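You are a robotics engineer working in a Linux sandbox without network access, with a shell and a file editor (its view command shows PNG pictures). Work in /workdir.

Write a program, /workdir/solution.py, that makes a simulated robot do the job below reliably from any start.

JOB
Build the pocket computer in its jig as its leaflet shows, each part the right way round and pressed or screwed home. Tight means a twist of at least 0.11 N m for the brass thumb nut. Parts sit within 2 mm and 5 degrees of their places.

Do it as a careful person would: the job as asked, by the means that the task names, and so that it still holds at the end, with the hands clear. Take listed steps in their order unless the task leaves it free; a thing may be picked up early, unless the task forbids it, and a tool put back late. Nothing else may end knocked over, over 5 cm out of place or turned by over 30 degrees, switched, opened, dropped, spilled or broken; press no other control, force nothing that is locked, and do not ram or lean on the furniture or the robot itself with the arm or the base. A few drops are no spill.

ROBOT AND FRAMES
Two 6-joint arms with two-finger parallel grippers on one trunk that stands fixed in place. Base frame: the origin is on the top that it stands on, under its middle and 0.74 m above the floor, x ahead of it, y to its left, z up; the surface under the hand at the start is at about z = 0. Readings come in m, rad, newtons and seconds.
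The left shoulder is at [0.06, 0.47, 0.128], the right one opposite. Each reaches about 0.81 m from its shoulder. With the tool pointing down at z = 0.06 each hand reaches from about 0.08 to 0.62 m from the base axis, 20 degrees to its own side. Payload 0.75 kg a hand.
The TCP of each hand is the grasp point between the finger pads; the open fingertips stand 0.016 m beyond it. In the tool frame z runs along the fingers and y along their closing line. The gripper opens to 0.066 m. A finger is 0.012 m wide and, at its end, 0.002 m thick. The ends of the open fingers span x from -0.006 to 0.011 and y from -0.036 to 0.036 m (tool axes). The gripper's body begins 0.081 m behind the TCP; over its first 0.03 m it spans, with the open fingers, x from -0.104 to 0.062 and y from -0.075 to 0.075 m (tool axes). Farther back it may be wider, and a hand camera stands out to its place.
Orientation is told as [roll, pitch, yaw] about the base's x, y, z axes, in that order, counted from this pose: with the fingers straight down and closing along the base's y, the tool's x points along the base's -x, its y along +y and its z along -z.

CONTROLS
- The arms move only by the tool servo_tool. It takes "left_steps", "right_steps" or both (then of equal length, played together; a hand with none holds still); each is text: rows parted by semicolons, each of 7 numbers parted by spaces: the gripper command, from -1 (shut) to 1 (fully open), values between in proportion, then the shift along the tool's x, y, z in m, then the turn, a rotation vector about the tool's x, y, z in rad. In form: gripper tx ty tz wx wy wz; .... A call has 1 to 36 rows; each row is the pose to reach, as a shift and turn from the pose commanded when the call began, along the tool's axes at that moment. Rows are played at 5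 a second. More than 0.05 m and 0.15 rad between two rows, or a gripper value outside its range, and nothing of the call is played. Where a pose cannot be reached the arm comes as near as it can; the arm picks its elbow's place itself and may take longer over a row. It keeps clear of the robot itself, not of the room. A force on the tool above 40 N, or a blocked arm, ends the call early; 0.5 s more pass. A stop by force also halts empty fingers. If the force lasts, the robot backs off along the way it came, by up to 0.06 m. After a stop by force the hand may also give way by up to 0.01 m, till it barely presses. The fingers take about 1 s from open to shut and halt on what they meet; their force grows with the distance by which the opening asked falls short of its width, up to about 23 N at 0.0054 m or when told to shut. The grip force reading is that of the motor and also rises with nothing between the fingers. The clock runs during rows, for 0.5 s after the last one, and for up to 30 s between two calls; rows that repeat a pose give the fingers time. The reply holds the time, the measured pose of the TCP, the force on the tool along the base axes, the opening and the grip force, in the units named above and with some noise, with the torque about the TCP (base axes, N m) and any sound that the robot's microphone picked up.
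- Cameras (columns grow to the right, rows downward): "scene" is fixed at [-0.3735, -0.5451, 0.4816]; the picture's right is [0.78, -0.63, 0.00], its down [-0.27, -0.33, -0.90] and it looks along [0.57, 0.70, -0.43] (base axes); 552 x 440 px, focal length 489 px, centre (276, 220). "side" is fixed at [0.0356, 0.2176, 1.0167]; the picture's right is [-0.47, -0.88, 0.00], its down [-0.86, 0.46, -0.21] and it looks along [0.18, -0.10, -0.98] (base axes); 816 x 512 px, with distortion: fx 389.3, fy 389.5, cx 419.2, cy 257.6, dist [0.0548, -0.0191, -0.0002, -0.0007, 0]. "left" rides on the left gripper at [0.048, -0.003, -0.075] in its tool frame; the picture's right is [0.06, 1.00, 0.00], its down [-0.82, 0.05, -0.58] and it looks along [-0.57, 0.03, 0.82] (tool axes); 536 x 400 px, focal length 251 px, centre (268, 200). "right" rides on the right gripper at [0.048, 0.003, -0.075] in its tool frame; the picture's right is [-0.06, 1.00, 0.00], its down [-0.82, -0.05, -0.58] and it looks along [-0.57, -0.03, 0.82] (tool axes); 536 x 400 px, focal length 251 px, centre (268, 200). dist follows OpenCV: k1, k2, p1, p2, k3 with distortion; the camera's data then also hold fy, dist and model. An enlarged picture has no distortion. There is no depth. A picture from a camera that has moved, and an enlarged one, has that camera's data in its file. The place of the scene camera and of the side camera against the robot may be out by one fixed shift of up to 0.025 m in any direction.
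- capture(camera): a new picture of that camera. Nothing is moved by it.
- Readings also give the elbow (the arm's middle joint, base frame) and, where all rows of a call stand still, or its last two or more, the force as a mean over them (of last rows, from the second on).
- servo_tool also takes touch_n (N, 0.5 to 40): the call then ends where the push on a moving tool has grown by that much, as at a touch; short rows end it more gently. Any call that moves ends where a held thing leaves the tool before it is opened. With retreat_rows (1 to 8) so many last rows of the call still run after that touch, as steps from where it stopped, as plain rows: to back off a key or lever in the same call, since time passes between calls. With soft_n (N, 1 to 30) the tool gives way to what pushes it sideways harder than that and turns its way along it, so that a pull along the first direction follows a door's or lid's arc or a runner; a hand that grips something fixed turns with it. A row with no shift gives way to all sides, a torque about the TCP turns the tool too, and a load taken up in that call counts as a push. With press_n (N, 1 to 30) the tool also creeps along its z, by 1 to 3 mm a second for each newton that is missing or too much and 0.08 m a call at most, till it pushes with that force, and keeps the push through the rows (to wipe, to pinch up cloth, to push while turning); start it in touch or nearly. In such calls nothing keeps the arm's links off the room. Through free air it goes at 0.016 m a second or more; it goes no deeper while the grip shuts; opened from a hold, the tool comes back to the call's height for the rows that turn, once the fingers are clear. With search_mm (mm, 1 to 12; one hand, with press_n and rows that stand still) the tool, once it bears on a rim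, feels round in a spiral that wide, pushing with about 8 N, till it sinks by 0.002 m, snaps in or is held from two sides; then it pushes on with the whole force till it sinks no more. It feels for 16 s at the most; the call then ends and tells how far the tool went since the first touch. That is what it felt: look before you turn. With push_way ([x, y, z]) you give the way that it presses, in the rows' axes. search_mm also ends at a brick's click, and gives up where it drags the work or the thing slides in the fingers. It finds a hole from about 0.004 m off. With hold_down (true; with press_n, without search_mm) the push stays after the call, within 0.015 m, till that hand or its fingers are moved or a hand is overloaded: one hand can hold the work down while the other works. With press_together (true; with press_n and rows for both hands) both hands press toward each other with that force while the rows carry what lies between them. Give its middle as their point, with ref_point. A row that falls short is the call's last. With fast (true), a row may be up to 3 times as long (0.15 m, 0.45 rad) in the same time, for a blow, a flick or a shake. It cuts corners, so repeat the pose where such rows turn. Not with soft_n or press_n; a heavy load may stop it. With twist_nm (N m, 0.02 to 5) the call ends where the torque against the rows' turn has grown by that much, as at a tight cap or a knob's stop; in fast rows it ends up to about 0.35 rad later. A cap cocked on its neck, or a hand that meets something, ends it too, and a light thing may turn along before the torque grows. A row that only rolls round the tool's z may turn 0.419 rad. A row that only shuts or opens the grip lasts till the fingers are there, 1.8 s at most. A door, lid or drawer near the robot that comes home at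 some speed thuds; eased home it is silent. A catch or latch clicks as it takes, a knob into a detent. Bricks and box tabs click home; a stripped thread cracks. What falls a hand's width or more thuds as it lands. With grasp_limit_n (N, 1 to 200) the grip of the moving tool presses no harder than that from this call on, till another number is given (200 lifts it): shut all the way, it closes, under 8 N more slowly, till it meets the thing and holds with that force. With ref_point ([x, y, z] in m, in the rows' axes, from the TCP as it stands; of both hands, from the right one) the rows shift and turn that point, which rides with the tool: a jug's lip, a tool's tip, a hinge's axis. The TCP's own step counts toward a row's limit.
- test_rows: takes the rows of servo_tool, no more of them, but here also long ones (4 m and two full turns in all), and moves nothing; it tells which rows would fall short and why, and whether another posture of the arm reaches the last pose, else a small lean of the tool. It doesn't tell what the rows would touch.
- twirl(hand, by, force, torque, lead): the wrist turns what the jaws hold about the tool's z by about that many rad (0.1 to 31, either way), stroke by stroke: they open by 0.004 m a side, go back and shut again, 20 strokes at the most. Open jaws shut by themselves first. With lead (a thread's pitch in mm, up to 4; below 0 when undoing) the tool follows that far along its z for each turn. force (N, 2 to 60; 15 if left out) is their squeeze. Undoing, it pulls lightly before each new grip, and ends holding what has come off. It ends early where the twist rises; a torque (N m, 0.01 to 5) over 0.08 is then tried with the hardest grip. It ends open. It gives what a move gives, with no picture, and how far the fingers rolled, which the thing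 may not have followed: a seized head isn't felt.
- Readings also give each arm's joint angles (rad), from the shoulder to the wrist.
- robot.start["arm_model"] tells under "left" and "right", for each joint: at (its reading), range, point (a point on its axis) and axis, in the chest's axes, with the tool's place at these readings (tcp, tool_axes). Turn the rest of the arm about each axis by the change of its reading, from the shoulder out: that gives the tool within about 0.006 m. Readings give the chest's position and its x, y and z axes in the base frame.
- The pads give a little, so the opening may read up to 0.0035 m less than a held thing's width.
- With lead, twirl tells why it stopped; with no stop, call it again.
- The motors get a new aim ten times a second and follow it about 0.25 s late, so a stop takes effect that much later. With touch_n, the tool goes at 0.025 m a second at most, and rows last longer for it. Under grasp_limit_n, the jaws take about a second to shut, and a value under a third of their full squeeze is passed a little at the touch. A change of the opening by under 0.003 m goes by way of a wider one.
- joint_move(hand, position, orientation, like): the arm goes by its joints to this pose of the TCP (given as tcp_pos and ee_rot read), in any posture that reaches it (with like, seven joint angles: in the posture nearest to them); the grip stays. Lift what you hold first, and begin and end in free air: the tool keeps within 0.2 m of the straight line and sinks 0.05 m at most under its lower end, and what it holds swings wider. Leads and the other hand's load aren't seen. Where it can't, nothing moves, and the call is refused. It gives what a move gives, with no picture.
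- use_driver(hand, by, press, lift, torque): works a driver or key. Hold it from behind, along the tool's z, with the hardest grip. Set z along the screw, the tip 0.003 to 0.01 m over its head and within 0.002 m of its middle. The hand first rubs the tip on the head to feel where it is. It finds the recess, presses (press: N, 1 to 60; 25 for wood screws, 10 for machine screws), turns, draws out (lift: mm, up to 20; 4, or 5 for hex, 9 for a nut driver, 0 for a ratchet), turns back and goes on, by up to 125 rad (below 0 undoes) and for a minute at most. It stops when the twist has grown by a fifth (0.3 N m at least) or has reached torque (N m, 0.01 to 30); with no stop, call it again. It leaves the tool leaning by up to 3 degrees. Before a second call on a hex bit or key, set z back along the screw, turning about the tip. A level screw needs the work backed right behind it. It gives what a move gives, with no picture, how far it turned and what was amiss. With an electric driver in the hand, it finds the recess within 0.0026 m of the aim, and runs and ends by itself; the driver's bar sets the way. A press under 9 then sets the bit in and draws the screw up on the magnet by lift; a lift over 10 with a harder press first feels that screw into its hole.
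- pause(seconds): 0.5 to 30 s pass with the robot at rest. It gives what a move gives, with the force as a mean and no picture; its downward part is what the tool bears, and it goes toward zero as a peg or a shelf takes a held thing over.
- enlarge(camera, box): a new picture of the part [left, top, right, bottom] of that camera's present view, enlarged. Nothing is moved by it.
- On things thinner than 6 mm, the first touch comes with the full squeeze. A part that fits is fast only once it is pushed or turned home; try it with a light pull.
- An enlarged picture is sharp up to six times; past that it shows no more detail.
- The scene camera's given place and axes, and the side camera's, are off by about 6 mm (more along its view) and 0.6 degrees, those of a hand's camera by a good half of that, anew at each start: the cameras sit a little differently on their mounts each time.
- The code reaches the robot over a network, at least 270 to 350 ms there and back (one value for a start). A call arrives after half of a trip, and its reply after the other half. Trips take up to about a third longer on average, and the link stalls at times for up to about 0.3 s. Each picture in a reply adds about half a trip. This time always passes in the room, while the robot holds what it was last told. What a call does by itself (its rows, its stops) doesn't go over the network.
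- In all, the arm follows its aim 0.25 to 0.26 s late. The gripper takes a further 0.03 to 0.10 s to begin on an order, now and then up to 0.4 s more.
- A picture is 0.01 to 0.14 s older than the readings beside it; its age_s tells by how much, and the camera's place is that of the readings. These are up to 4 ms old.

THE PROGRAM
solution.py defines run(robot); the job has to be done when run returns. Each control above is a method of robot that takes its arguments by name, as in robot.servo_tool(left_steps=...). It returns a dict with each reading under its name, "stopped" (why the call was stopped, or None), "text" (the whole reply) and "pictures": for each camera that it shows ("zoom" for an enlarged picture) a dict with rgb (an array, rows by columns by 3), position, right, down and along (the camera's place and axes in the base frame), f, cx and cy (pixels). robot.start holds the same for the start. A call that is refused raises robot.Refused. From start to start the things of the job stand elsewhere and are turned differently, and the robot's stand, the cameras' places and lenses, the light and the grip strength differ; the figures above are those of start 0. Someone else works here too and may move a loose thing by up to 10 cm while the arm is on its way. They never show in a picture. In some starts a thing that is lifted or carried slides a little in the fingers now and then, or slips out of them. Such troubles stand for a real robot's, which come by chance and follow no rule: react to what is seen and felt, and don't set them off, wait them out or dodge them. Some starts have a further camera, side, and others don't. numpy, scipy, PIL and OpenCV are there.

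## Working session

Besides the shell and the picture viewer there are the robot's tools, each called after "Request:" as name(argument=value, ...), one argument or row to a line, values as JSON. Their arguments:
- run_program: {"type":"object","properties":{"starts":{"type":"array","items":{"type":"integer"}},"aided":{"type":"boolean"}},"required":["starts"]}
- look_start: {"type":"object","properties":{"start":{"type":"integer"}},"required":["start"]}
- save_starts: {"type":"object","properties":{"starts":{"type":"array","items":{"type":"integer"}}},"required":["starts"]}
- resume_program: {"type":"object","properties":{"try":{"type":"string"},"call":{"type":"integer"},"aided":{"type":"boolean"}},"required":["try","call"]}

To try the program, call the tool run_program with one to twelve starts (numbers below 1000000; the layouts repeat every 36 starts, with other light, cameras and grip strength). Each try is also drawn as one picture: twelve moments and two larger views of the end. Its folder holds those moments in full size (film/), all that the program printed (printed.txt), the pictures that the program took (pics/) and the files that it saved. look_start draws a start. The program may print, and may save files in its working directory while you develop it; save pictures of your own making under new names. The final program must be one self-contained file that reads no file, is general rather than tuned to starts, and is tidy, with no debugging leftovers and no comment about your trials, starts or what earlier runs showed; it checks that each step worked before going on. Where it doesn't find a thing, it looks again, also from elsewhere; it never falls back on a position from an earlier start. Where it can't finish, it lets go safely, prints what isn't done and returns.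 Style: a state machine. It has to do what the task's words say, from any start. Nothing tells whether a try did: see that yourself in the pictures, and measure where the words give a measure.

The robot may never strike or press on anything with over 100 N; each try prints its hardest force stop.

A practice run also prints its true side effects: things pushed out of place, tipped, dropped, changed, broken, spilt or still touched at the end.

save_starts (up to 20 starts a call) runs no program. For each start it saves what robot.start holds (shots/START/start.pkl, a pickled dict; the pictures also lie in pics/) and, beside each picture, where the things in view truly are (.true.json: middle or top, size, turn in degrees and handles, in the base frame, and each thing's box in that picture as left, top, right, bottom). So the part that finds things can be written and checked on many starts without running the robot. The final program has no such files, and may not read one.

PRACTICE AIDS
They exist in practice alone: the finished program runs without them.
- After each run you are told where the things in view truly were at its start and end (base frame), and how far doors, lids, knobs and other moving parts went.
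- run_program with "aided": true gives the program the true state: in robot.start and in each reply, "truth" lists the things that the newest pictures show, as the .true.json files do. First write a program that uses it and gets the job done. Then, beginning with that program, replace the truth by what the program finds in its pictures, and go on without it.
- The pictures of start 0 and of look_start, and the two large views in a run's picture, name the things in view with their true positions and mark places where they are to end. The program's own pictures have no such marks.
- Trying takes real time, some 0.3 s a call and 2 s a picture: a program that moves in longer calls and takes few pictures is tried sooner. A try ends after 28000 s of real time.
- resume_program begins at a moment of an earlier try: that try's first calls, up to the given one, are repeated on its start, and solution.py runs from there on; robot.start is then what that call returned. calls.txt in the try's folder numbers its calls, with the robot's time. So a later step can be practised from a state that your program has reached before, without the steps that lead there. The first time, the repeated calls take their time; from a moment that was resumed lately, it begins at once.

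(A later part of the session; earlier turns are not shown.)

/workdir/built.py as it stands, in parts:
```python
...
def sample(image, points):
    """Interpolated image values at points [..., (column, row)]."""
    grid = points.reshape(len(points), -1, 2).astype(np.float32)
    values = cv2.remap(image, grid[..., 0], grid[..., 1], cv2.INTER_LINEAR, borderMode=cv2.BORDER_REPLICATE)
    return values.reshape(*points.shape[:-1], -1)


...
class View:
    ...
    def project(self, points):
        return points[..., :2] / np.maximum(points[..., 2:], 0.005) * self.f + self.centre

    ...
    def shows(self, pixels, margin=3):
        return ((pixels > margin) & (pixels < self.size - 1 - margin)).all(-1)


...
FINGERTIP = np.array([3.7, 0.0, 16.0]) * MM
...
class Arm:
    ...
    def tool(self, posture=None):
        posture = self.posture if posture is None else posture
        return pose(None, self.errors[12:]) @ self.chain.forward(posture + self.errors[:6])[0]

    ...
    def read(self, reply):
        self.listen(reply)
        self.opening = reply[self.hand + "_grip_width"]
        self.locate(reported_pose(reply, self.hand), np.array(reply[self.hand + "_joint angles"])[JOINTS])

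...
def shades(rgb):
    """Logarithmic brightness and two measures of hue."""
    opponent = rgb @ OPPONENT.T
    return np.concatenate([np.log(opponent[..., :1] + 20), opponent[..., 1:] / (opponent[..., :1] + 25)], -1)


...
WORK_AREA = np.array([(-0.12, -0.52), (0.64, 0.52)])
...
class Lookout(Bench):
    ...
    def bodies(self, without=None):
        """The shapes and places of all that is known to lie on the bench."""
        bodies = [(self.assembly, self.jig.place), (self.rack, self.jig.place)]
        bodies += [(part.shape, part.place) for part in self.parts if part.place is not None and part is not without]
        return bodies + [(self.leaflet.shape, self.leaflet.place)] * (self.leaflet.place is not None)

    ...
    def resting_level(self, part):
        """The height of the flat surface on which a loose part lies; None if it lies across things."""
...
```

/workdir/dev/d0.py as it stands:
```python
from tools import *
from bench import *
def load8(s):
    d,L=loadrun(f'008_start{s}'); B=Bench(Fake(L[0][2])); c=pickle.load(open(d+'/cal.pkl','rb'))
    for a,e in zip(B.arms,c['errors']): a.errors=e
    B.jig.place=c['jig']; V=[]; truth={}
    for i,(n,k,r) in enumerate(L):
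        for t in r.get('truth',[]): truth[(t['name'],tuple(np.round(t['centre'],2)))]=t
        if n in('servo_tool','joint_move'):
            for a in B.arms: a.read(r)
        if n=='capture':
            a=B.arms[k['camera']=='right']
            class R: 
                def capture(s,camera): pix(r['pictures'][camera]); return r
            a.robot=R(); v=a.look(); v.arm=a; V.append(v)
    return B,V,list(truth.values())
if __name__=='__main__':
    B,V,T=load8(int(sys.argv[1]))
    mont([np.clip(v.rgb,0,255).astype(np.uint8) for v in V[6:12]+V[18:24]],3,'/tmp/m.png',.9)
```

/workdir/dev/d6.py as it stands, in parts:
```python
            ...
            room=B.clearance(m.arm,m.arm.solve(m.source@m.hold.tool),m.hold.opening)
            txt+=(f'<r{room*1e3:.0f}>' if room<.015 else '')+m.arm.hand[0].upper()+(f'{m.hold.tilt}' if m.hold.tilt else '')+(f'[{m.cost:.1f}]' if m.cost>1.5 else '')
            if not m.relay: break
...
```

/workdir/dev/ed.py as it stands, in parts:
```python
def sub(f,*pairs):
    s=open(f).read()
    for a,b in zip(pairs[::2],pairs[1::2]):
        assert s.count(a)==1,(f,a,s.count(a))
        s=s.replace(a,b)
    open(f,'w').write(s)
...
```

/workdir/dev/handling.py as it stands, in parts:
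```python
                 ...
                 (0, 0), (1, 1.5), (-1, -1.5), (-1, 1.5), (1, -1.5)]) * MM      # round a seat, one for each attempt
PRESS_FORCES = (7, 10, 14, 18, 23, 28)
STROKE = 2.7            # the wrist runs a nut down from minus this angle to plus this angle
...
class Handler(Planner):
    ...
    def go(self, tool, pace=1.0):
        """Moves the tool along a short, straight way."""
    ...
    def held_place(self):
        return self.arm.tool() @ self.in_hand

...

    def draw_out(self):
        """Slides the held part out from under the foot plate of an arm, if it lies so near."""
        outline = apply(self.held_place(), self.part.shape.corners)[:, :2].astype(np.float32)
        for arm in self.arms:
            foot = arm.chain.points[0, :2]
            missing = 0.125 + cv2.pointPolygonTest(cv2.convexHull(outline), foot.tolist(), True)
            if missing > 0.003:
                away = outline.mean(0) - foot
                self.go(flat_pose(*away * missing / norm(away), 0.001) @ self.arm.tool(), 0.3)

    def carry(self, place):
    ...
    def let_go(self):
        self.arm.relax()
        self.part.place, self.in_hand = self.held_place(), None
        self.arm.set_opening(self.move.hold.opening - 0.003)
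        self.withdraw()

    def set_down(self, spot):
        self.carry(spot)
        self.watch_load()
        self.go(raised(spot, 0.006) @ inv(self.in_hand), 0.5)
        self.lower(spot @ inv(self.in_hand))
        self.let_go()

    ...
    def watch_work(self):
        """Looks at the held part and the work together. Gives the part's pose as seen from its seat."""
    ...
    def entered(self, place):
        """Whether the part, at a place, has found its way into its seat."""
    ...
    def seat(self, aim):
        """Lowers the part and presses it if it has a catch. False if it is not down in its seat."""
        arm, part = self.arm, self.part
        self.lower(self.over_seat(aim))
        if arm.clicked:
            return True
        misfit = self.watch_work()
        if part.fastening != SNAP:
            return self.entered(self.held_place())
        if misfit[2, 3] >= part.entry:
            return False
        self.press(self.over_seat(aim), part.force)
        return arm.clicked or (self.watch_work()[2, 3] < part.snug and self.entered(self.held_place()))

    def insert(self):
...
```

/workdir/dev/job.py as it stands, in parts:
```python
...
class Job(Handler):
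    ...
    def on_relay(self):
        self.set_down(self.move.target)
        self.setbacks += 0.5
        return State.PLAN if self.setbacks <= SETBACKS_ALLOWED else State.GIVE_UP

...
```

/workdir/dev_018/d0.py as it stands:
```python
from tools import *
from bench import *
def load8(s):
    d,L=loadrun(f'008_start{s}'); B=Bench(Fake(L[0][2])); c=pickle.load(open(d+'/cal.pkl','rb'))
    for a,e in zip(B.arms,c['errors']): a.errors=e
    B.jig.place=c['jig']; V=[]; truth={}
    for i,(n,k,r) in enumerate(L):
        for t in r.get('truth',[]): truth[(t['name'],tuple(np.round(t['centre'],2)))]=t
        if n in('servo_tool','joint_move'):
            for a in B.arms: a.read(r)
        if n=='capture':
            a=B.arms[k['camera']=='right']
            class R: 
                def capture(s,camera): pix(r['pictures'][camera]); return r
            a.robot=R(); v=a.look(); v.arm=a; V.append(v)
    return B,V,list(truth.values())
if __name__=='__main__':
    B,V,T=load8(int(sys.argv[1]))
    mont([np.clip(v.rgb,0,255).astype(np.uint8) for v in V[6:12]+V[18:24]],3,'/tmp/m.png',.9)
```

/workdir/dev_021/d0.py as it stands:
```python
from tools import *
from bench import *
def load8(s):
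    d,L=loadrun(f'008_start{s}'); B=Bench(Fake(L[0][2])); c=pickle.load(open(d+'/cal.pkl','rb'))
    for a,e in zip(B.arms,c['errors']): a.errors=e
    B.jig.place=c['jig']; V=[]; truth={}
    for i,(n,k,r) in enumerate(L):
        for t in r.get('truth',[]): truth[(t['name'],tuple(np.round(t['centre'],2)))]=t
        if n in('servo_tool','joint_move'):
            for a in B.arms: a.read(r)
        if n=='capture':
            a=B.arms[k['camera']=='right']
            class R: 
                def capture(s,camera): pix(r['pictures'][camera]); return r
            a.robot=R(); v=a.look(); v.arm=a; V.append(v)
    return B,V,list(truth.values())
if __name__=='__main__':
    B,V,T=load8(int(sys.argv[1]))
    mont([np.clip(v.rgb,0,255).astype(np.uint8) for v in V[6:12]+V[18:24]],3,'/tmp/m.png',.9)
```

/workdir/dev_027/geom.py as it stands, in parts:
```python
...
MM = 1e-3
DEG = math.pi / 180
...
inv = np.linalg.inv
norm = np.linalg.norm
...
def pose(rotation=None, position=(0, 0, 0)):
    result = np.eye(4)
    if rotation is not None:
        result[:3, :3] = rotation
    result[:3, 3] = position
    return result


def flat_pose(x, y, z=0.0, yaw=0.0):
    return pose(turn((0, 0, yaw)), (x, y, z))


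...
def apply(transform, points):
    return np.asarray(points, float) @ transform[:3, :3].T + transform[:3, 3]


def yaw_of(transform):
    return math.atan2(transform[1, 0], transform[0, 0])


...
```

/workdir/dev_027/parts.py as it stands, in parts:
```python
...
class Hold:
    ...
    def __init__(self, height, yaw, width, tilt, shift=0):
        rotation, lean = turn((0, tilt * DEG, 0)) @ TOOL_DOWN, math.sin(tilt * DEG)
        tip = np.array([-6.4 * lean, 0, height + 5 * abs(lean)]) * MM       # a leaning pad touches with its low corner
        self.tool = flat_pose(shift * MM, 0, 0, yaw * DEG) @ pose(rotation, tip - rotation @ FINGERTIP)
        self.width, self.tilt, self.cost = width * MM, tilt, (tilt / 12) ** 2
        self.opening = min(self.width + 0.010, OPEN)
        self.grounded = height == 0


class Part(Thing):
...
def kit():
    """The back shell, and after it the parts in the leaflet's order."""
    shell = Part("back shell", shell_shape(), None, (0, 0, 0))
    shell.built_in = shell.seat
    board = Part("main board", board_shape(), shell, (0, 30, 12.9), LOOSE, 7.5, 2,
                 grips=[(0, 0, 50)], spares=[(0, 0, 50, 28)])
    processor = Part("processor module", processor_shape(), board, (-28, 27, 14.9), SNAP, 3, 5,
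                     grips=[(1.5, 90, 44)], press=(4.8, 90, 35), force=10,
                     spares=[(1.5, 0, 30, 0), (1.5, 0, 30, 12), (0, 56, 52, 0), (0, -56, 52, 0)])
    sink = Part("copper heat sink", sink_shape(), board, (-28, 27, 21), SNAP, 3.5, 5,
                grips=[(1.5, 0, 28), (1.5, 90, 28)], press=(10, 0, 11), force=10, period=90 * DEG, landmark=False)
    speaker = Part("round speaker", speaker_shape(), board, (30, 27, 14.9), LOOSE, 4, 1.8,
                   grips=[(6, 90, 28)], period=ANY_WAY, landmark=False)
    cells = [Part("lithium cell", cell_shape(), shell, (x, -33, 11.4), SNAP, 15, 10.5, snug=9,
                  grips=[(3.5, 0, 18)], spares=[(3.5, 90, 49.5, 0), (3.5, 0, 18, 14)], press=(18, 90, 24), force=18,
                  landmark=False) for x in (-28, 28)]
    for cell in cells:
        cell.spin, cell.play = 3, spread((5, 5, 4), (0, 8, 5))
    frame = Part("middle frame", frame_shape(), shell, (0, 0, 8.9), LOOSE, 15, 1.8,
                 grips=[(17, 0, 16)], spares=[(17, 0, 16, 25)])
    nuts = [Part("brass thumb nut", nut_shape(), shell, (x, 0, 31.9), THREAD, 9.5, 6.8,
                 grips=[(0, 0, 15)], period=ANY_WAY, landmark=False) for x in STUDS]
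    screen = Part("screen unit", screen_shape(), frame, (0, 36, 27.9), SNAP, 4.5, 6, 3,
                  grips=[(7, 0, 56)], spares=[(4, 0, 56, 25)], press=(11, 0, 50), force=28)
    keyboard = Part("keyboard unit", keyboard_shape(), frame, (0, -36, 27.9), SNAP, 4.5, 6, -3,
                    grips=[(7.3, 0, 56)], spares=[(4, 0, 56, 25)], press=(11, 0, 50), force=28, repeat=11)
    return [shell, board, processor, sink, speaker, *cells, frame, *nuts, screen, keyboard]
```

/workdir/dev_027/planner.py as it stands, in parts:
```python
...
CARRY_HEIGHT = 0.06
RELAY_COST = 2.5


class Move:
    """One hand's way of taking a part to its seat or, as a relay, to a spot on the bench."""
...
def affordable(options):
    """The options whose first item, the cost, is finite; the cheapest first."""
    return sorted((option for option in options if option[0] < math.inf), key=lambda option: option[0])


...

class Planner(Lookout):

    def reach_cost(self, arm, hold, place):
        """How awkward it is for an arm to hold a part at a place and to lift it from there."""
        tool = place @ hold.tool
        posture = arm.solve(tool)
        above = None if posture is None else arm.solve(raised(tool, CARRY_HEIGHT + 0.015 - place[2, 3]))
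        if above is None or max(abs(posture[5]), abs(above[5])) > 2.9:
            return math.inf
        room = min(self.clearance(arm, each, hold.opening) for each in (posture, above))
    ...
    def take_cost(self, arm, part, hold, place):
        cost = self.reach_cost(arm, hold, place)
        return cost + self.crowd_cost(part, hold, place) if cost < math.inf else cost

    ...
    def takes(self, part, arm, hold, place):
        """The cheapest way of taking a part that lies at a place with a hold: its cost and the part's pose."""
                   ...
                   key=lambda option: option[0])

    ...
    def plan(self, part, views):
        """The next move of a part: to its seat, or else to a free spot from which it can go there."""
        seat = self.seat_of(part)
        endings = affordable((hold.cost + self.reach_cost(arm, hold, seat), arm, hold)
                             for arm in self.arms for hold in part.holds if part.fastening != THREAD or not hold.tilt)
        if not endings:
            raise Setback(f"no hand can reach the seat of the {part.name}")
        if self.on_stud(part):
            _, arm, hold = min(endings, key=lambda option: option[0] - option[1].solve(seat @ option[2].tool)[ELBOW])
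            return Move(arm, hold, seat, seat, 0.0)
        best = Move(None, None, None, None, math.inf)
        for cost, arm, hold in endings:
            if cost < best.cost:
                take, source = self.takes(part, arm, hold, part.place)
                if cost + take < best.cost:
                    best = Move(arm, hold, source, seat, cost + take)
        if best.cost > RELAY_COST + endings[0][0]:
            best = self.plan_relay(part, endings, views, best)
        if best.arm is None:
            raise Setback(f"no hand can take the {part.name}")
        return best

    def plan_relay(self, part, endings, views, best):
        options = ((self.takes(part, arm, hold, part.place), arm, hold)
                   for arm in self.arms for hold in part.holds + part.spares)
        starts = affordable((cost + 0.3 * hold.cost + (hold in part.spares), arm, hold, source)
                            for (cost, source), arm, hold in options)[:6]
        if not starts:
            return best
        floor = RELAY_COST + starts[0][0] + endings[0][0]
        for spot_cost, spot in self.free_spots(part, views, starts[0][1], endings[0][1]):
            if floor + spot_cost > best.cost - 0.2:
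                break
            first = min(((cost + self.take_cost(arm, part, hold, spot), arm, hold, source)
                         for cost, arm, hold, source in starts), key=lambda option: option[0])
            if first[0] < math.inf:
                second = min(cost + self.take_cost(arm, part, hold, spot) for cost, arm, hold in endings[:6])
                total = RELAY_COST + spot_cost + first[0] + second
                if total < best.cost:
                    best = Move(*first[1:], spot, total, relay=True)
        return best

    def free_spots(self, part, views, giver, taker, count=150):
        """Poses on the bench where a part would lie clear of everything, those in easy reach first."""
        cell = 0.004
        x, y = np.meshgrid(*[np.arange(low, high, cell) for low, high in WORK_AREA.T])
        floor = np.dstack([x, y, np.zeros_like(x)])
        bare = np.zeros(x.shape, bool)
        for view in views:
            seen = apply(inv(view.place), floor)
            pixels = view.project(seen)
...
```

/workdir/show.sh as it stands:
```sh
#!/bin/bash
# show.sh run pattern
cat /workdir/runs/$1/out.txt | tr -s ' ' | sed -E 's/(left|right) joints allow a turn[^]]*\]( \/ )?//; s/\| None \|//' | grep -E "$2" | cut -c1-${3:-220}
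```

```bash
cd /workdir; ./show.sh 028_start2035 '.' 150 | awk '/STATE State.PLAN screen/{f=1} f' | grep -vE '^#[0-9]+ (jig|base|follow|truth) ' | head -150
```

```text
#704 STATE State.PLAN screen unit 
#704 plan left 0 0.00 False [399.88 238.71 0.22] [283.67 -0.98 27.9 ] 
#707 STATE State.TAKE screen unit 
#713 take miss [-0.83 -0.5 0.76 -0.17 -0.31 0.09] 
#714 closed 54.70 
#715 gripped screen unit [0.95 s0.97 n360 l0.93 v0.60 f1.0] [ 0.43 -0.25 -0.15 0.14 -0.12 -0.02] o230
#715 STATE State.INSERT screen unit 
#717 held screen unit [0.96 s0.98 n359 l0.94 v0.60 f1.0] [0.96 s0.98 n359 l0.94 v0.60 f1.0] [-0.03 -0.01 -0.01 -0.06 -0.04 -0.01] o231
#719 held screen unit [0.97 s0.98 n352 l0.96 v0.60 f1.0] [0.97 s0.98 n353 l0.96 v0.60 f1.0] [-0.06 -0. -0.07 0.04 -0.05 -0.03] o232
#719 misfit [-1.58 2.77 32.6 0.23 0.03 -0.11] 
#721 held screen unit [0.96 s0.97 n355 l0.96 v0.60 f1.0] [0.96 s0.97 n355 l0.96 v0.60 f1.0] [-0.08 -0.01 -0.05 -0.01 -0.05 -0.04] o234
#721 misfit [-1.42 1.96 10.49 -0.16 0.3 -0.03] 
#723 held screen unit [0.96 s0.97 n360 l0.95 v0.60 f1.0] [0.96 s0.97 n360 l0.96 v0.60 f1.0] [-0.04 -0.01 -0.06 -0.02 -0.03 -0.04] o236
#723 misfit [-0.77 -0.65 8.45 -0.21 0.56 0.09] 
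#725 held screen unit [0.97 s0.98 n358 l0.96 v0.60 f1.0] [0.97 s0.98 n359 l0.96 v0.60 f1.0] [-0.14 0. -0.04 0.04 -0.09 -0.03] o238
#725 misfit [-1.85 -0.32 6.03 -0.03 0.57 -0.08] 
#727 held screen unit [0.97 s0.98 n361 l0.96 v0.60 f1.0] [0.97 s0.98 n361 l0.96 v0.60 f1.0] [-0.11 -0. -0.04 0.02 -0.06 -0.03] o240
#727 misfit [-2.41 -0.43 5.95 0.05 0.42 -0.08] 
#729 held screen unit [0.97 s0.97 n358 l0.96 v0.60 f1.0] [0.97 s0.97 n359 l0.96 v0.60 f1.0] [-0.08 -0.01 -0.05 0.02 -0.04 -0.04] o242
#729 misfit [-1.39 -0.43 6.69 0.24 -0.26 -0.07] 
#731 held screen unit [0.96 s0.97 n357 l0.96 v0.60 f1.0] [0.96 s0.97 n356 l0.96 v0.60 f1.0] [-0.13 0. -0.02 0. -0.07 -0.03] o244
#731 misfit [-2.63 -0.48 5.67 -0.01 0.32 -0.01] 
#733 held screen unit [0.97 s0.97 n360 l0.96 v0.60 f1.0] [0.97 s0.97 n360 l0.96 v0.60 f1.0] [-0.06 -0.01 -0.06 0.02 -0.04 -0.04] o246
#733 misfit [-1.4 -0.58 5.82 0.05 -0.17 0.03] 
#735 held screen unit [0.97 s0.98 n357 l0.95 v0.60 f1.0] [0.96 s0.97 n357 l0.95 v0.60 f1.0] [-0.09 -0.01 -0.06 0.02 -0.05 -0.05] o248
#735 misfit [-0.51 -0.11 7.96 -0.12 0.17 0.02] 
#736 push 4 [ 1.67 0.57 -3.62 0.08 0.49 -0.16] F[ 2. -3. 2.] Mz 0.0 w54.7 
#737 push 4 [ 0.97 0.58 -2.84 0.08 0.32 -0.23] F[0. 0. 5.] Mz 0.11 w54.7 
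#738 push 4 [ 0.68 0.59 -2.55 0.07 0.2 -0.12] F[ 1. -1. 7.] Mz 0.16 w54.7 
#739 push 7 [ 0.58 0.59 -2.37 0.07 0.09 -0.12] F[ 0. -1. 10.] Mz 0.22 w54.7 
#740 held screen unit [0.96 s0.95 n304 l0.96 v0.60 f1.0] [0.96 s0.96 n300 l0.96 v0.60 f1.0] [-0.24 0.02 0.12 0.14 1.27 0.04] o250
#740 misfit [-1.78 -0.5 1.74 -0.03 1.51 0.08] 
#741 push 7 [ 0.72 0.64 -1.75 -0.47 0.47 0.06] F[ 4. -7. 12.] Mz 0.15 w54.7 
#742 push 10 [ 0.72 0.65 -1.76 -0.47 0.35 0.06] F[ 3. -6. 14.] Mz 0.0 w54.7 
#743 push 14 [ 0.72 0.65 -1.77 -0.36 0.35 0.05] F[ 0. -0. 17.] Mz 0.04 w54.7 
#744 push 18 [ 0.83 0.57 -1.4 -0.25 0.12 -0.07] F[ 2. -4. 20.] Mz 0.06 w54.7 
#745 push 23 [ 0.77 0.48 0.19 -0.2 0.01 0.09] F[ 2. -4. 22.] Mz 0.17 w54.7 
#746 push 23 [ 0.78 0.58 0.88 -0.08 0. 0.08] F[ 2. -4. 23.] Mz 0.05 w54.7 
#747 push 28 [ 0.7 0.69 1.57 0.03 -0.05 0.02] F[-0. 2. 26.] Mz 0.05 w54.7 
#748 held screen unit [0.97 s0.97 n325 l0.96 v0.57 f1.0] [0.97 s0.98 n324 l0.97 v0.57 f1.0] [-0.44 0.02 3.68 0.27 2.71 0.14] o252
#748 misfit [-1.94 -0.3 2.01 0.15 1.35 0.18] 
#748 PECK failed [0. 0.] [-1.17 -0.18] 
#751 held screen unit [0.96 s0.96 n376 l0.96 v0.57 f1.0] [0.97 s0.97 n377 l0.96 v0.57 f1.0] [-0.28 0.03 3.64 0.35 2.8 0.17] o254
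#751 misfit [-2.75 -0.49 6.72 0.01 0.84 -0.02] 
#753 held screen unit [0.97 s0.97 n373 l0.96 v0.57 f1.0] [0.97 s0.97 n376 l0.96 v0.57 f1.0] [-0.31 0.03 3.64 0.37 2.78 0.16] o256
#753 misfit [-1.12 -0.42 4.66 -0.04 0.13 0.12] 
#755 held screen unit [0.97 s0.97 n377 l0.96 v0.57 f1.0] [0.97 s0.97 n376 l0.96 v0.57 f1.0] [-0.35 0.04 3.65 0.41 2.75 0.16] o258
#755 misfit [-2.38 -0.37 4.7 -0.17 0.36 -0.09] 
#757 held screen unit [0.97 s0.97 n375 l0.96 v0.57 f1.0] [0.97 s0.98 n377 l0.96 v0.57 f1.0] [-0.31 0.04 3.63 0.38 2.77 0.15] o260
#757 misfit [-1.88 -0.53 7.17 -0.42 0.35 0.02] 
#759 held screen unit [0.97 s0.97 n375 l0.96 v0.57 f1.0] [0.97 s0.97 n376 l0.96 v0.57 f1.0] [-0.29 0.03 3.65 0.38 2.8 0.16] o262
#759 misfit [-0.87 -0.51 5.4 -0.39 -0.01 0.05] 
#761 held screen unit [0.96 s0.97 n376 l0.96 v0.57 f1.0] [0.97 s0.97 n375 l0.96 v0.57 f1.0] [-0.3 0.03 3.63 0.41 2.78 0.15] o264
#761 misfit [-0.35 -0.03 6.4 0.17 -0.32 0.23] 
#763 held screen unit [0.96 s0.97 n376 l0.96 v0.57 f1.0] [0.97 s0.97 n375 l0.96 v0.57 f1.0] [-0.3 0.02 3.65 0.37 2.8 0.16] o266
#763 misfit [-0.16 0.02 8.09 -0.07 0.16 -0.04] 
#764 push 4 [ 1.53 0.6 -3.67 0.1 0.11 -0.03] F[ 4. -7. 5.] Mz 0.08 w54.7 
#765 push 4 [ 1.1 1.04 -2.59 0.2 -0.23 0.07] F[-0. 0. 3.] Mz 0.18 w54.7 
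#766 push 4 [ 0.91 1.03 -2.37 0.09 -0.23 0.08] F[ 1. -1. 6.] Mz -0.01 w54.7 
#767 push 7 [ 1.02 1.03 -2.49 -0.19 -0.4 0.08] F[ 2. -3. 10.] Mz -0.1 w54.7 
#768 held screen unit [0.97 s0.97 n365 l0.96 v0.56 f1.0] [0.97 s0.98 n365 l0.96 v0.56 f1.0] [-0.44 0.04 3.66 0.43 3.41 0.17] o268
#768 misfit [-0.66 0.48 2.39 0.31 0.19 0.01] 
#769 push 7 [ 0.46 1.06 -2.49 -0.37 0.21 -0.03] F[ 1. -3. 10.] Mz 0.08 w54.7 
#770 push 10 [ 0.46 1.06 -2.49 -0.31 0.15 0.08] F[ 2. -3. 12.] Mz 0.14 w54.7 
#771 push 14 [ 0.46 1.07 -2.49 -0.2 0.21 0.08] F[-0. 2. 15.] Mz -0.09 w54.7 
#772 push 18 [ 0.57 1.06 -2.39 -0.31 0.21 0.08] F[ 2. -4. 20.] Mz -0.05 w54.7 
#773 push 23 [ 0.66 1.06 -2.51 -0.31 0.15 0.08] F[ 2. -3. 22.] Mz -0.06 w54.7 
#774 push 28 [ 0.77 1.07 -2.54 -0.38 -0.07 -0.04] F[ 5. -10. 30.] Mz -0.05 w54.7 
#775 held screen unit [0.96 s0.97 n366 l0.96 v0.56 f1.0] [0.96 s0.97 n367 l0.96 v0.56 f1.0] [-0.54 0.03 3.71 0.36 3.65 0.17] o270
#775 misfit [-0.89 0.46 2.35 0.25 0.25 -0.01] 
#775 PECK failed [0. 0.] [-1.7 0.1] 
#778 held screen unit [0.96 s0.97 n376 l0.96 v0.56 f1.0] [0.97 s0.97 n375 l0.96 v0.56 f1.0] [-0.48 0.03 3.71 0.33 3.73 0.17] o272
#778 misfit [ 0.78 0.19 7.39 -0.02 -0.04 0.17] 
#780 held screen unit [0.96 s0.97 n375 l0.96 v0.56 f1.0] [0.97 s0.97 n375 l0.96 v0.56 f1.0] [-0.44 0.03 3.69 0.34 3.74 0.17] o274
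#780 misfit [ 0.73 0.21 6.98 0.02 -0.04 -0.05] 
#782 held screen unit [0.96 s0.97 n375 l0.95 v0.56 f1.0] [0.96 s0.97 n373 l0.95 v0.56 f1.0] [-0.48 0.04 3.7 0.34 3.71 0.17] o276
#782 misfit [-1.28 0.2 3.51 0.19 0.14 -0.06] 
#784 held screen unit [0.97 s0.97 n376 l0.96 v0.56 f1.0] [0.97 s0.97 n375 l0.96 v0.56 f1.0] [-0.43 0.02 3.71 0.34 3.75 0.18] o278
#784 misfit [0.07 0.15 7.18 0.01 0.04 0.03] 
#786 held screen unit [0.96 s0.97 n377 l0.96 v0.56 f1.0] [0.97 s0.97 n374 l0.96 v0.56 f1.0] [-0.46 0.02 3.73 0.31 3.74 0.18] o280
#786 misfit [-0.59 -0.01 4.32 0.03 0.02 0.02] 
#788 held screen unit [0.96 s0.97 n376 l0.96 v0.56 f1.0] [0.97 s0.97 n375 l0.96 v0.56 f1.0] [-0.44 0.04 3.68 0.37 3.72 0.17] o282
#788 misfit [-1.88 -0.11 4.53 0.04 0.3 -0.04] 
#790 held screen unit [0.96 s0.97 n376 l0.96 v0.56 f1.0] [0.97 s0.98 n374 l0.96 v0.56 f1.0] [-0.46 0.02 3.72 0.31 3.74 0.18] o284
#790 misfit [-1.71 -0.09 5.96 -0.06 0.38 0.04] 
#791 push 4 [ 0.94 0.4 -2.85 -0.1 -0.37 0.1 ] F[ 2. -3. 4.] Mz 0.11 w54.7 
#792 push 4 [ 0.95 0.39 -2.75 -0.22 -0.36 -0.02] F[ 2. -3. 8.] Mz -0.13 w54.7 
#793 push 7 [ 0.84 0.38 -2.82 -0.1 -0.14 -0.01] F[-3. 6. 5.] Mz 0.17 w54.7 
#794 held screen unit [0.96 s0.97 n375 l0.96 v0.56 f1.0] [0.96 s0.97 n375 l0.96 v0.56 f1.0] [-0.46 0.03 3.7 0.33 3.34 0.17] o286
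#794 misfit [-0.32 0.37 2.43 0.09 -0.44 -0.09] 
#795 push 7 [ 1.1 0.59 -2.75 0.11 -0.11 0.06] F[-4. 10. 6.] Mz -0.05 w54.7 
#796 push 10 [ 1.1 0.59 -2.77 -0.06 -0.28 0.06] F[-1. 2. 13.] Mz 0.03 w54.7 
#797 push 14 [ 1.11 0.6 -2.67 -0. -0.28 0.05] F[-0. 2. 16.] Mz -0.08 w54.7 
#798 push 18 [ 1.11 0.57 -2.74 -0.28 -0.11 0.06] F[ 1. 1. 20.] Mz -0.18 w54.7 
#799 push 23 [ 1.11 0.57 -2.74 -0.28 -0.11 -0.05] F[-0. 3. 23.] Mz -0.06 w54.7 
#800 push 28 [ 1.1 0.57 -2.74 -0.17 -0.11 -0.05] F[-0. -0. 26.] Mz 0.12 w54.7 
#801 held screen unit [0.96 s0.97 n367 l0.96 v0.56 f1.0] [0.97 s0.97 n365 l0.96 v0.56 f1.0] [-0.46 0.04 3.68 0.39 3.32 0.16] o288
#801 misfit [-0.39 0.48 2.38 0.23 -0.14 0.02] 
#801 PECK failed [0. 1.] [-1.93 -0.22] 
#804 held screen unit [0.96 s0.97 n376 l0.96 v0.56 f1.0] [0.97 s0.98 n376 l0.96 v0.56 f1.0] [-0.38 0.02 3.69 0.35 3.39 0.18] o290
#804 misfit [-0.18 -0.68 11.5 -0.36 -0.03 0.22] 
#806 held screen unit [0.97 s0.97 n373 l0.96 v0.56 f1.0] [0.97 s0.97 n374 l0.96 v0.56 f1.0] [-0.37 0.03 3.67 0.35 3.37 0.16] o292
#806 misfit [ 0.71 1.23 7.73 0.12 -0.14 0.16] 
#808 held screen unit [0.96 s0.97 n376 l0.96 v0.56 f1.0] [0.97 s0.98 n374 l0.96 v0.56 f1.0] [-0.39 0.03 3.68 0.34 3.36 0.16] o294
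#808 misfit [ 1.24 -0.11 6.72 0.16 -0.25 -0.01] 
#809 push 4 [ 1.11 1.59 -4.67 -0.01 0.05 -0.03] F[0. 0. 1.] Mz 0.03 w54.7 
#810 push 4 [ 1.13 1.94 -2.8 0.21 -0.24 0.13] F[ 2. -3. 3.] Mz 0.11 w54.7 
#811 push 4 [ 0.95 1.92 -2.68 -0.13 -0.23 -0.1 ] F[ 1. -1. 5.] Mz 0.03 w54.7 
#812 push 7 [ 0.95 1.92 -2.58 -0.13 -0.17 -0.1 ] F[ 1. -1. 8.] Mz 0.04 w54.7 
#813 held screen unit [0.96 s0.97 n376 l0.96 v0.56 f1.0] [0.97 s0.97 n374 l0.96 v0.56 f1.0] [-0.42 0.02 3.72 0.28 3.18 0.18] o296
#813 misfit [-0.07 0.18 2.35 0.07 -0.36 0.11] 
#814 push 7 [ 0.86 2.22 -2.75 0.16 0.12 0. ] F[-3. 8. 5.] Mz 0.22 w54.7 
#815 push 10 [ 0.87 2.09 -2.73 -0.12 0.24 0.01] F[1. 1. 9.] Mz 0.0 w54.7 
#816 push 14 [ 0.98 2.1 -2.65 -0.07 0.12 0.01] F[ 3. -6. 16.] Mz 0.16 w54.7 
#817 push 18 [ 1.07 2.12 -2.67 0.04 0.01 0. ] F[ 2. -3. 17.] Mz 0.18 w54.7 
#818 push 23 [ 1.18 2.1 -2.66 -0.07 0.12 0.01] F[ 4. -6. 23.] Mz -0.01 w54.7 
#819 push 28 [ 1.18 2.12 -2.68 -0.07 -0.11 0. ] F[ 5. -10. 29.] Mz 0.14 w54.7 
#820 held screen unit [0.96 s0.96 n368 l0.96 v0.56 f1.0] [0.96 s0.96 n368 l0.96 v0.56 f1.0] [-0.47 0.04 3.75 0.38 3.17 0.17] o298
#820 misfit [-0.52 0.26 2.3 0.16 0. 0. ] 
#820 PECK failed [ 0. -1.] [-2. 0.54] 
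#823 held screen unit [0.96 s0.97 n376 l0.96 v0.56 f1.0] [0.97 s0.97 n376 l0.96 v0.56 f1.0] [-0.39 0.03 3.69 0.28 3.18 0.17] o300
#823 misfit [ 0.83 -0.37 8.49 -0.05 -0. 0.16] 
#825 held screen unit [0.96 s0.97 n376 l0.96 v0.56 f1.0] [0.96 s0.97 n378 l0.96 v0.56 f1.0] [-0.36 0.01 3.71 0.23 3.21 0.18] o302
#825 misfit [ 2.42 -0.02 8.6 0. -0.4 0.07] 
#826 push 4 [ 2.09 1.28 -4.53 0.22 0.07 -0.01] F[-0. 3. 0.] Mz 0.14 w54.7 
#827 push 4 [ 1.7 1.45 -2.89 -0.28 0.14 0. ] F[1. 0. 4.] Mz -0.06 w54.7 
#828 push 4 [ 1.71 1.57 -2.79 -0.11 0.13 -0. ] F[ 1. -1. 6.] Mz 0.04 w54.7 
#829 push 7 [ 1.7 1.59 -2.83 0.1 -0.1 -0.01] F[-2. 5. 8.] Mz 0.15 w54.7 
#830 held screen unit [0.96 s0.97 n375 l0.96 v0.56 f1.0] [0.97 s0.97 n373 l0.96 v0.56 f1.0] [-0.46 0.05 3.71 0.34 3.09 0.16] o304
#830 misfit [ 0.09 0.26 2.34 -0.02 -0.11 -0.08] 
#831 push 7 [ 1.74 2.03 -2.82 0.13 0.13 0.03] F[-4. 10. 6.] Mz -0.03 w54.7 
#832 push 10 [ 1.54 2.12 -2.68 0.08 0.42 0.04] F[-3. 8. 10.] Mz 0.06 w54.7 
#833 push 14 [ 1.55 2.1 -2.66 -0.14 0.53 0.05] F[-0. 5. 15.] Mz -0.08 w54.7 
#834 push 18 [ 1.44 2.11 -2.66 0.08 0.47 0.04] F[-2. 5. 19.] Mz 0.16 w54.7 
#835 push 23 [ 1.55 2.11 -2.56 0.08 0.59 0.04] F[-2. 7. 21.] Mz 0.03 w54.7 
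#836 push 28 [ 1.54 2.1 -2.65 -0.03 0.65 0.05] F[-1. 6. 26.] Mz 0.06 w54.7 
#837 held screen unit [0.95 s0.95 n365 l0.96 v0.56 f1.0] [0.95 s0.95 n365 l0.96 v0.56 f1.0] [-0.41 0.03 3.69 0.33 3.06 0.16] o306
#837 misfit [ 0.21 0.21 2.03 -0.05 0.67 -0.08] 
#837 PECK failed [1. 0.] [-2. 0.66] 
#840 held screen unit [0.96 s0.97 n376 l0.95 v0.56 f1.0] [0.97 s0.98 n376 l0.96 v0.56 f1.0] [-0.42 0.03 3.71 0.35 3.04 0.16] o308
#840 misfit [-0.46 -0.19 4.86 -0.23 0.34 0.07] 
#842 held screen unit [0.96 s0.97 n377 l0.96 v0.56 f1.0] [0.97 s0.97 n377 l0.96 v0.56 f1.0] [-0.33 0.02 3.69 0.28 3.1 0.16] o310
#842 misfit [-0.02 -0.3 8.08 -0.13 -0.25 0.1 ] 
#844 held screen unit [0.97 s0.97 n375 l0.96 v0.56 f1.0] [0.97 s0.98 n375 l0.96 v0.56 f1.0] [-0.37 0.02 3.7 0.25 3.08 0.16] o312
#844 misfit [ 0.4 -0.27 6.9 -0.06 -0.51 0.07] 
#845 push 4 [ 0.91 1.4 -4.09 -0.07 -0.37 -0.02] F[ 2. -1. 2.] Mz 0.02 w54.7 
#846 push 4 [ 0.59 1.72 -2.89 -0.19 -0.6 0.09] F[ 2. -3. 5.] Mz 0.02 w54.7 
#847 push 4 [ 0.59 1.72 -2.79 -0.19 -0.6 -0.03] F[ 2. -3. 6.] Mz 0.03 w54.7 
#848 push 7 [ 0.59 1.71 -2.78 -0.19 -0.48 -0.02] F[-1. 5. 6.] Mz 0.04 w54.7 
#849 held screen unit [0.97 s0.97 n373 l0.96 v0.56 f1.0] [0.97 s0.98 n375 l0.97 v0.56 f1.0] [-0.4 0.04 3.72 0.37 2.91 0.17] o314
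```

```bash
cd /workdir/dev; sed -i "s/+(f'\[{m.cost:.1f}\]' if m.cost>1.5 else '')/+(f'[{m.cost:.1f}]' if m.cost>1.5 else '')+('*SP' if m.hold in p.spares else '')/" d6.py; nproc; (for s in $(seq 0 35); do echo $s; done | xargs -P 4 -n 9 python d6.py) 2>&1 | sort -n | cut -c1-330; grep -h "plan " ../runs/02[5-8]_*/out.txt | tr -s ' ' | awk '{ if ($5+0>4) print $0 }' | cut -c1-120 | head -60
```

```text
2
0 [0.24 0.15] boar:R[2.9]>(0.14,-0.06)L modu:R[2.9]>(0.12,0.07)L spea:R[3.0]>(0.18,-0.00)L unit:L-10 27s
1 [0.24 0.  ] cell:L10 cell:<r12>L 5s
2 [0.24 0.  ]  4s
3 [0.24 0.1 ] boar:R10 modu:R[2.8]>(0.12,0.07)L sink:<r10>L-10[2.1] spea:R10 cell:L-10[1.9] unit:R10 8s
4 [0.24 0.  ] modu:R[3.8]*SP>(0.13,-0.05)L cell:L20[4.6]*SP>(0.13,0.06)L cell:<r12>L10[1.8] 8s
5 [0.24 0.  ] cell:<r2>R-20[14.6]*SP>(0.13,-0.05)L 4s
6 [0.24 0.  ]  2s
9 [0.24 0.  ]  6s
10 [0.24 0.  ] modu:<r13>R cell:L-10[2.2] 5s
12 [0.24 0.  ] spea:R-10 nut:<r10>R[1.6] 7s
13 [0.24 0.  ]  8s
16 [0.24 0.  ]  5s
17 [0.24 0.  ]  5s
18 [0.24 0.  ] spea:<r14>R20[3.3] cell:R-10 19s
19 [0.24 0.  ] cell:R-10 6s
20 [0.24 0.  ] cell:<r12>R-10[1.7] 5s
21 [0.24 0.  ] boar:<r1>R20[10.9]*SP>(0.11,-0.10)R modu:R10[4.1]*SP>(0.12,0.07)L cell:<r14>R 11s
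22 [0.24 0.  ] unit:<r7>R10[3.4] 5s
26 [0.24 0.  ]  4s
27 [0.24 0.  ]  5s
28 [0.24 0.1 ] boar:R10 modu:R[2.7]>(0.14,-0.04)L sink:L10 nut:R[2.7]>(0.13,0.06)L unit:R10 20s
29 [0.24 0.05] modu:R20[2.9] cell:L-10[5.6]*SP>(0.13,0.07)L nut:R[2.7]>(0.13,-0.04)L 17s
30 [0.2 0.1] boar:R10 modu:R[3.1]>(0.18,-0.06)L nut:R[2.8]>(0.13,-0.04)L unit:R-10 8s
31 [0.24 0.1 ] modu:R[2.8]>(0.13,0.06)L sink:R20[2.9] spea:<r13>R10[1.8] cell:L-10 nut:R[2.7]>(0.20,-0.04)L unit:R10 10s
32 [0.24 0.  ] modu:<r5>R30[9.2]*SP>(0.12,0.06)L cell:<r7>L10[6.7]*SP>(0.26,0.15)L cell:R10 5s
33 [0.24 0.  ] cell:L-10[3.6] 3s
34 [0.24 0.05] modu:R20[2.9] sink:R10 cell:L20[2.8] nut:R[2.7]>(0.13,0.06)L 7s
35 [0.24 0.  ]  2s
#278 plan left 0 5.06 False [378.84 194.95 1.18] [214.42 180.72 11.4 ] 
#139 plan right 30 9.17 True [ 97.01 -359.4 -0.94] [120. 56. 0.] 
#152 plan right 30 10.36 True [ 96.87 -359.54 -1.97] [120. 56. 0.] 
#168 plan right 30 10.88 True [ 96.83 -359.86 -0.88] [120. 56. 0.] 
#361 plan left 0 5.56 True [460.34 84.15 -0.99] [132. 68. 0.] 
#375 plan left 0 4.68 True [457.02 83.11 -2. ] [132. 68. 0.] 
#297 plan left -10 5.16 True [235.85 48.34 9.38] [132. 68. 0.] 
#564 plan right 0 9.55 False [324.47 -55.9 -0.18] [246.05 -47.21 31.9 ] 
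#93 plan right 30 9.98 True [ 96.4 -359.93 -0.34] [120. 56. 0.] 
#117 plan right 30 11.67 True [ 96.69 -360.11 -1.3 ] [120. 56. 0.] 
#130 plan right 30 12.08 True [ 96.75 -359.21 -3.04] [120. 56. 0.] 
#146 plan right 30 12.77 True [ 96.75 -360.03 -1.29] [120. 56. 0.] 
#159 plan right 20 13.32 True [ 96.32 -359.58 -2.4 ] [132. 32. 0.] 
#296 plan left 10 6.82 True [461.94 86.5 -0.38] [132. 68. 0.] 
#531 plan right 0 9.36 False [325.01 -57.53 -0.12] [246.45 -47.36 31.9 ] 
#218 plan right -20 21.51 True [449.69 -27.15 0.15] [132. -52. 0.] 
#220 plan right 0 6.74 False [372.03 -39.28 0.44] [208.64 -28.96 11.4 ] 
#91 plan right 0 4.05 False [ 87.69 -283.81 -0.29] [228.71 29.12 14.9 ] 
#248 plan left -10 4.65 False [377.06 59.84 1.09] [212.27 -26.32 11.4 ] 
#54 plan right 30 9.33 True [ 89.99 -304.85 -1.9 ] [ 132. -100. 0.] 
#97 plan right 30 8.54 True [ 93.08 -305.81 -0.87] [ 132. -100. 0.] 
#119 plan right 20 7.30 True [ 96.39 -303.75 -1. ] [ 108. -100. 0.] 
#142 plan right 20 6.31 True [ 99.57 -300.93 -0.74] [ 108. -100. 0.] 
#164 plan right 20 5.57 True [ 103.14 -298.39 -0.95] [ 108. -100. 0.] 
#187 plan right 10 5.39 True [ 106.04 -297.29 -1.11] [ 108. -100. 0.] 
#214 plan right 10 4.39 False [ 108.49 -294.49 -0.83] [281.43 1.97 12.9 ] 
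#256 plan right 10 4.01 True [ 543.37 -225.4 -0.42] [132. -64. 0.] 
#341 plan left 10 7.26 False [281.68 76.35 4.99] [278.4 29.44 21. ] 
#357 plan left 10 4.30 False [281.17 75.67 7.38] [278.43 29.46 21. ] 
#371 plan left 10 6.42 False [281.25 75.91 6.21] [278.44 29.47 21. ] 
#139 plan right 30 9.04 True [ 97.46 -359.92 -0.19] [120. 56. 0.] 
#282 plan left 10 7.01 True [461.1 84.31 -1.01] [132. 68. 0.] 
#707 plan right -10 4.16 False [ 388.62 -360.25 -0.03] [209.53 2.19 27.9 ] 
#233 plan right 0 6.77 False [366.02 -47.82 0.37] [210.18 -27.3 11.4 ] 
```

```bash
cd /workdir/dev; cat ed.py; cat d9.py | head -30; python - <<'E'
from ed import *
sub('parts.py','''        self.grounded = height == 0
''','''        self.grounded = height == 0
        self.lifts = abs(shift) < 20        # held further off its middle, a part swings out of the fingers
''','press=(11, 0, 50), force=28)','press=(11, 0, 50), force=14)','force=28, repeat=11','force=14, repeat=11')
sub('handling.py','PRESS_FORCES = (7, 10, 14, 18, 23, 28)','PRESS_FORCES = (7, 10, 14, 18, 22)',
'''    def draw_out(self):
''','''    def slide(self, shift):
        self.go(flat_pose(*shift, 0.001) @ self.arm.tool(), 0.3)

    def draw_out(self):
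''','''                self.go(flat_pose(*away * missing / norm(away), 0.001) @ self.arm.tool(), 0.3)
''','''                self.slide(away * missing / norm(away))
''','''    def set_down(self, spot):
''','''    def drag_to(self, spot):
        self.slide(spot[:2, 3] - self.move.source[:2, 3])
        self.let_go()

    def set_down(self, spot):
''','''        return arm.clicked or (self.watch_work()[2, 3] < part.snug and self.entered(self.held_place()))
''','''        if arm.clicked:
            return True
        misfit = self.watch_work()
        excused = max(self.overreach(), 0) if norm(misfit[:2, 3]) < MM else 0
        return misfit[2, 3] < part.snug + excused and self.entered(self.held_place())

    def overreach(self):
        """How far the part has slid up in the fingers, whose tips then meet the work that much too soon."""
        return (apply(self.move.hold.tool, FINGERTIP) - apply(inv(self.in_hand), FINGERTIP))[2]
''')
sub('job.py','''        self.set_down(self.move.target)
''','''        if self.move.hold.lifts:
            self.set_down(self.move.target)
        else:
            self.drag_to(self.move.target)
''')
s=open('planner.py').read()
a=s.index('    def free_spots(')
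s=s[:a]+'''    def plan_drag(self, part, views, best):
        """For a part that can only be had by one end: a short way over the bench to where it can be lifted."""
        starts = self.first_grips(part, [hold for hold in part.spares if not hold.lifts])
        if not starts:
            return best
        (cost, arm, hold, source), room = starts[0], self.bench_map(part, views)[1]
        for length, way in itertools.product((0.025, 0.045), np.arange(12) * 30 * DEG):
            shift = length * np.array([math.cos(way), math.sin(way), 0])
            spot = pose(None, shift) @ source
            halfway, there = lying_cost(part, room, source[:3, 3] + np.outer((0.5, 1), shift), yaw_of(source))
            total = DRAG_COST + cost + there + 20 * length + self.take_cost(arm, part, hold, spot)
            if total < best.cost and halfway < math.inf:
                total += min(each.cost + self.take_cost(arm, part, each, spot) for each in part.holds)
                if total < best.cost:
                    best = Move(arm, hold, source, spot, total, relay=True)
        return best

    def bench_map(self, part, views):
        """A grid of points on the bench, and how far each of them is from anything other than a part."""
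        x, y = np.meshgrid(*[np.arange(low, high, CELL) for low, high in WORK_AREA.T])
        floor = np.dstack([x, y, np.zeros_like(x)])
        bare = np.zeros(x.shape, bool)
        for view in views:
            seen = apply(inv(view.place), floor)
            pixels = view.project(seen)
            shade = shades(sample(view.rgb, pixels))
            bare |= (view.shows(pixels) & (norm(seen, axis=2) < 1.35 * view.place[2, 3]) & (shade[..., 0] > 4.95)
                     & (norm(shade[..., 1:], axis=2) < 0.08))
        bare = bare.astype(np.uint8)
        if part.place is not None:
            cv2.fillConvexPoly(bare, map_outline(part.shape, part.place), 1)
            cv2.polylines(bare, [map_outline(part.shape, part.place)], True, 1, 5)
        for shape, place in self.bodies(part):
            cv2.fillConvexPoly(bare, map_outline(shape, place), 0)
        bare[(x < 0.06) & (abs(y) < 0.15)] = 0
        return floor, cv2.distanceTransform(bare, cv2.DIST_L2, 5) * CELL

    def free_spots(self, part, views, giver, taker, count=150):
        """Poses on the bench where a part would lie clear of everything, those in easy reach first."""
        floor, room = self.bench_map(part, views)
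        centres = floor[::3, ::3][room[::3, ::3] > 0.015]
        stretch = np.max([norm(centres[:, :2] - arm.chain.points[0, :2], axis=1) for arm in (giver, taker)], 0)
        awkward = ((np.maximum(stretch - 0.52, 0) / 0.06) ** 2
                   + (np.maximum(0.15 - norm(centres, axis=1), 0) / 0.04) ** 2
                   + norm(centres - self.jig.place[:3, 3], axis=1))
        spots = affordable((cost, flat_pose(*centre, yaw)) for yaw in np.arange(12) * 30 * DEG
                           for cost, centre in zip(lying_cost(part, room, centres, yaw) + awkward, centres)
                           if cost < math.inf)
        return [spots[rank] for rank in np.arange(count) ** 2 // 20 + np.arange(count) if rank < len(spots)]
'''
open('planner.py','w').write(s)
sub('planner.py','''RELAY_COST = 2.5
''','''RELAY_COST, DRAG_COST = 2.5, 5.0
CELL = 0.004            # of the map of the bench
''','''class Planner(Lookout):
''','''def map_outline(shape, place):
    return cv2.convexHull(np.rint((apply(place, shape.corners)[:, :2] - WORK_AREA[0]) / CELL).astype(np.int32))


def lying_cost(part, room, centres, yaw):
    """How cramped a part would lie at each of some points, by the map of the room on the bench."""
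    footprint = np.array([(x, y, 0) for x in np.linspace(part.shape.low[0], part.shape.high[0], 9)
                          for y in np.linspace(part.shape.low[1], part.shape.high[1], 7)])
    points = centres[:, None] + apply(flat_pose(0, 0, 0, yaw), footprint)
    gap = sample(room, (points[..., :2] - WORK_AREA[0]) / CELL)[..., 0].min(1)
    return np.where(gap > 0.007, (np.maximum(0.025 - gap, 0) / 0.012) ** 2, math.inf)


class Planner(Lookout):
''','''        if best.arm is None:
''','''        if best.cost > DRAG_COST + endings[0][0] and self.resting_level(part) == 0:
            best = self.plan_drag(part, views, best)
        if best.arm is None:
''','''    def plan_relay(self, part, endings, views, best):
        options = ((self.takes(part, arm, hold, part.place), arm, hold)
                   for arm in self.arms for hold in part.holds + part.spares)
        starts = affordable((cost + 0.3 * hold.cost + (hold in part.spares), arm, hold, source)
                            for (cost, source), arm, hold in options)[:6]
''','''    def first_grips(self, part, holds):
        """The ways of taking a part only to move it on the bench: cost, arm, hold and the part's pose."""
        options = ((self.takes(part, arm, hold, part.place), arm, hold) for arm in self.arms for hold in holds)
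        return affordable((cost + 0.3 * hold.cost + (hold in part.spares), arm, hold, source)
                          for (cost, source), arm, hold in options)

    def plan_relay(self, part, endings, views, best):
        starts = self.first_grips(part, [hold for hold in part.holds + part.spares if hold.lifts])[:6]
''')
E
head -20 geom.py; cat ../build.py
```

```text
def sub(f,*pairs):
    s=open(f).read()
    for a,b in zip(pairs[::2],pairs[1::2]):
        assert s.count(a)==1,(f,a,s.count(a))
        s=s.replace(a,b)
    open(f,'w').write(s)
def between(f,a,b,new):
    s=open(f).read(); i=s.index(a); j=s.index(b,i) if b else len(s); open(f,'w').write(s[:i]+new+s[j:])
from tools import *
from harness import *
import seeing; log=[]; seeing.note=lambda *a: log.append(a)
def loadck(d,n=None):
    n=n or min(int(os.path.basename(f)[:-4]) for f in glob.glob(d+'/ck/[0-9]*.pkl'))
    _,st,B=pickle.load(open(f'{d}/ck/{n}.pkl','rb')); B.views=pickle.load(open(B.views,'rb'))
    for v in B.views: v.rgb=v.rgb.astype(np.float32); v.image=v.rgb@OPPONENT.T; v.close_ups=[]
    B.feet=[(foot_shape(), flat_pose(*a.chain.points[0, :2])) for a in B.arms]
    return B
if __name__=='__main__':
  for d in sorted(sum([glob.glob('/workdir/runs/'+g) for g in sys.argv[1:]],[])):
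    B=loadck(d); old=[p.place for p in B.parts]; B.shell,*B.parts=kit(); B.rebuild(); log.clear(); B.take_stock()
    sc={}
    for l in log: sc.setdefault(l[1].split()[-1],[]).append(round(l[2].score,2))
    print(os.path.basename(d),[('-' if p.place is None else round(min(norm(p.place[:2,3]-o[:2,3]) for o in old if o is not None)/MM)) for p in B.parts],sc['speaker'],sc['nut'],sc['module'],flush=True)
import contextlib
import math

import cv2
import numpy as np
from scipy.spatial.transform import Rotation

# ---------------------------------------------------------------------------- geometry

MM = 1e-3
DEG = math.pi / 180
UP = np.array([0.0, 0.0, 1.0])
TOOL_DOWN = np.diag([-1.0, 1.0, -1.0])
inv = np.linalg.inv
norm = np.linalg.norm


def turn(vector):
    return cv2.Rodrigues(np.asarray(vector, float))[0]

"""Builds the single-file program from dev/ (dev tool)."""
import re,sys,ast
CHAIN="geom solids vision models arm finder bench parts seeing planner handling job".split()
HEAD='''"""Builds the pocket computer in its jig, as its leaflet shows.

The hand cameras are calibrated on the jig, and the parts are found by fitting their shapes to pictures. Each part is
then taken, watched in the fingers, lowered into its seat, pressed or screwed home and inspected. The class Job at the
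end is the state machine; a step that fails leads to RECOVER, from where the part is looked for and tried again.
"""

import contextlib
import math
from enum import Enum, auto

import cv2
import numpy as np
from scipy.spatial.transform import Rotation
'''
out=[HEAD]
for m in CHAIN:
    lines=[]
    for l in open(f'/workdir/dev/{m}.py').read().split('\n'):
        s=l.strip()
        if re.match(r'(import|from) \w',l) or s.startswith('note(') or s.endswith('# dev'): continue
        lines.append(l)
    body='\n'.join(lines).strip('\n')
    out.append(('\n' if m=='geom' else '\n\n')+body+'\n')
text=''.join(out)
ast.parse(text)
assert 'note(' not in text and '# dev' not in text
dest=sys.argv[1] if len(sys.argv)>1 else '/workdir/built.py'
open(dest,'w').write(text)
print(dest,len(text.split('\n')),'lines; longest',max(map(len,text.split('\n'))), 'over 120:',sum(len(l)>120 for l in text.split('\n')))
```

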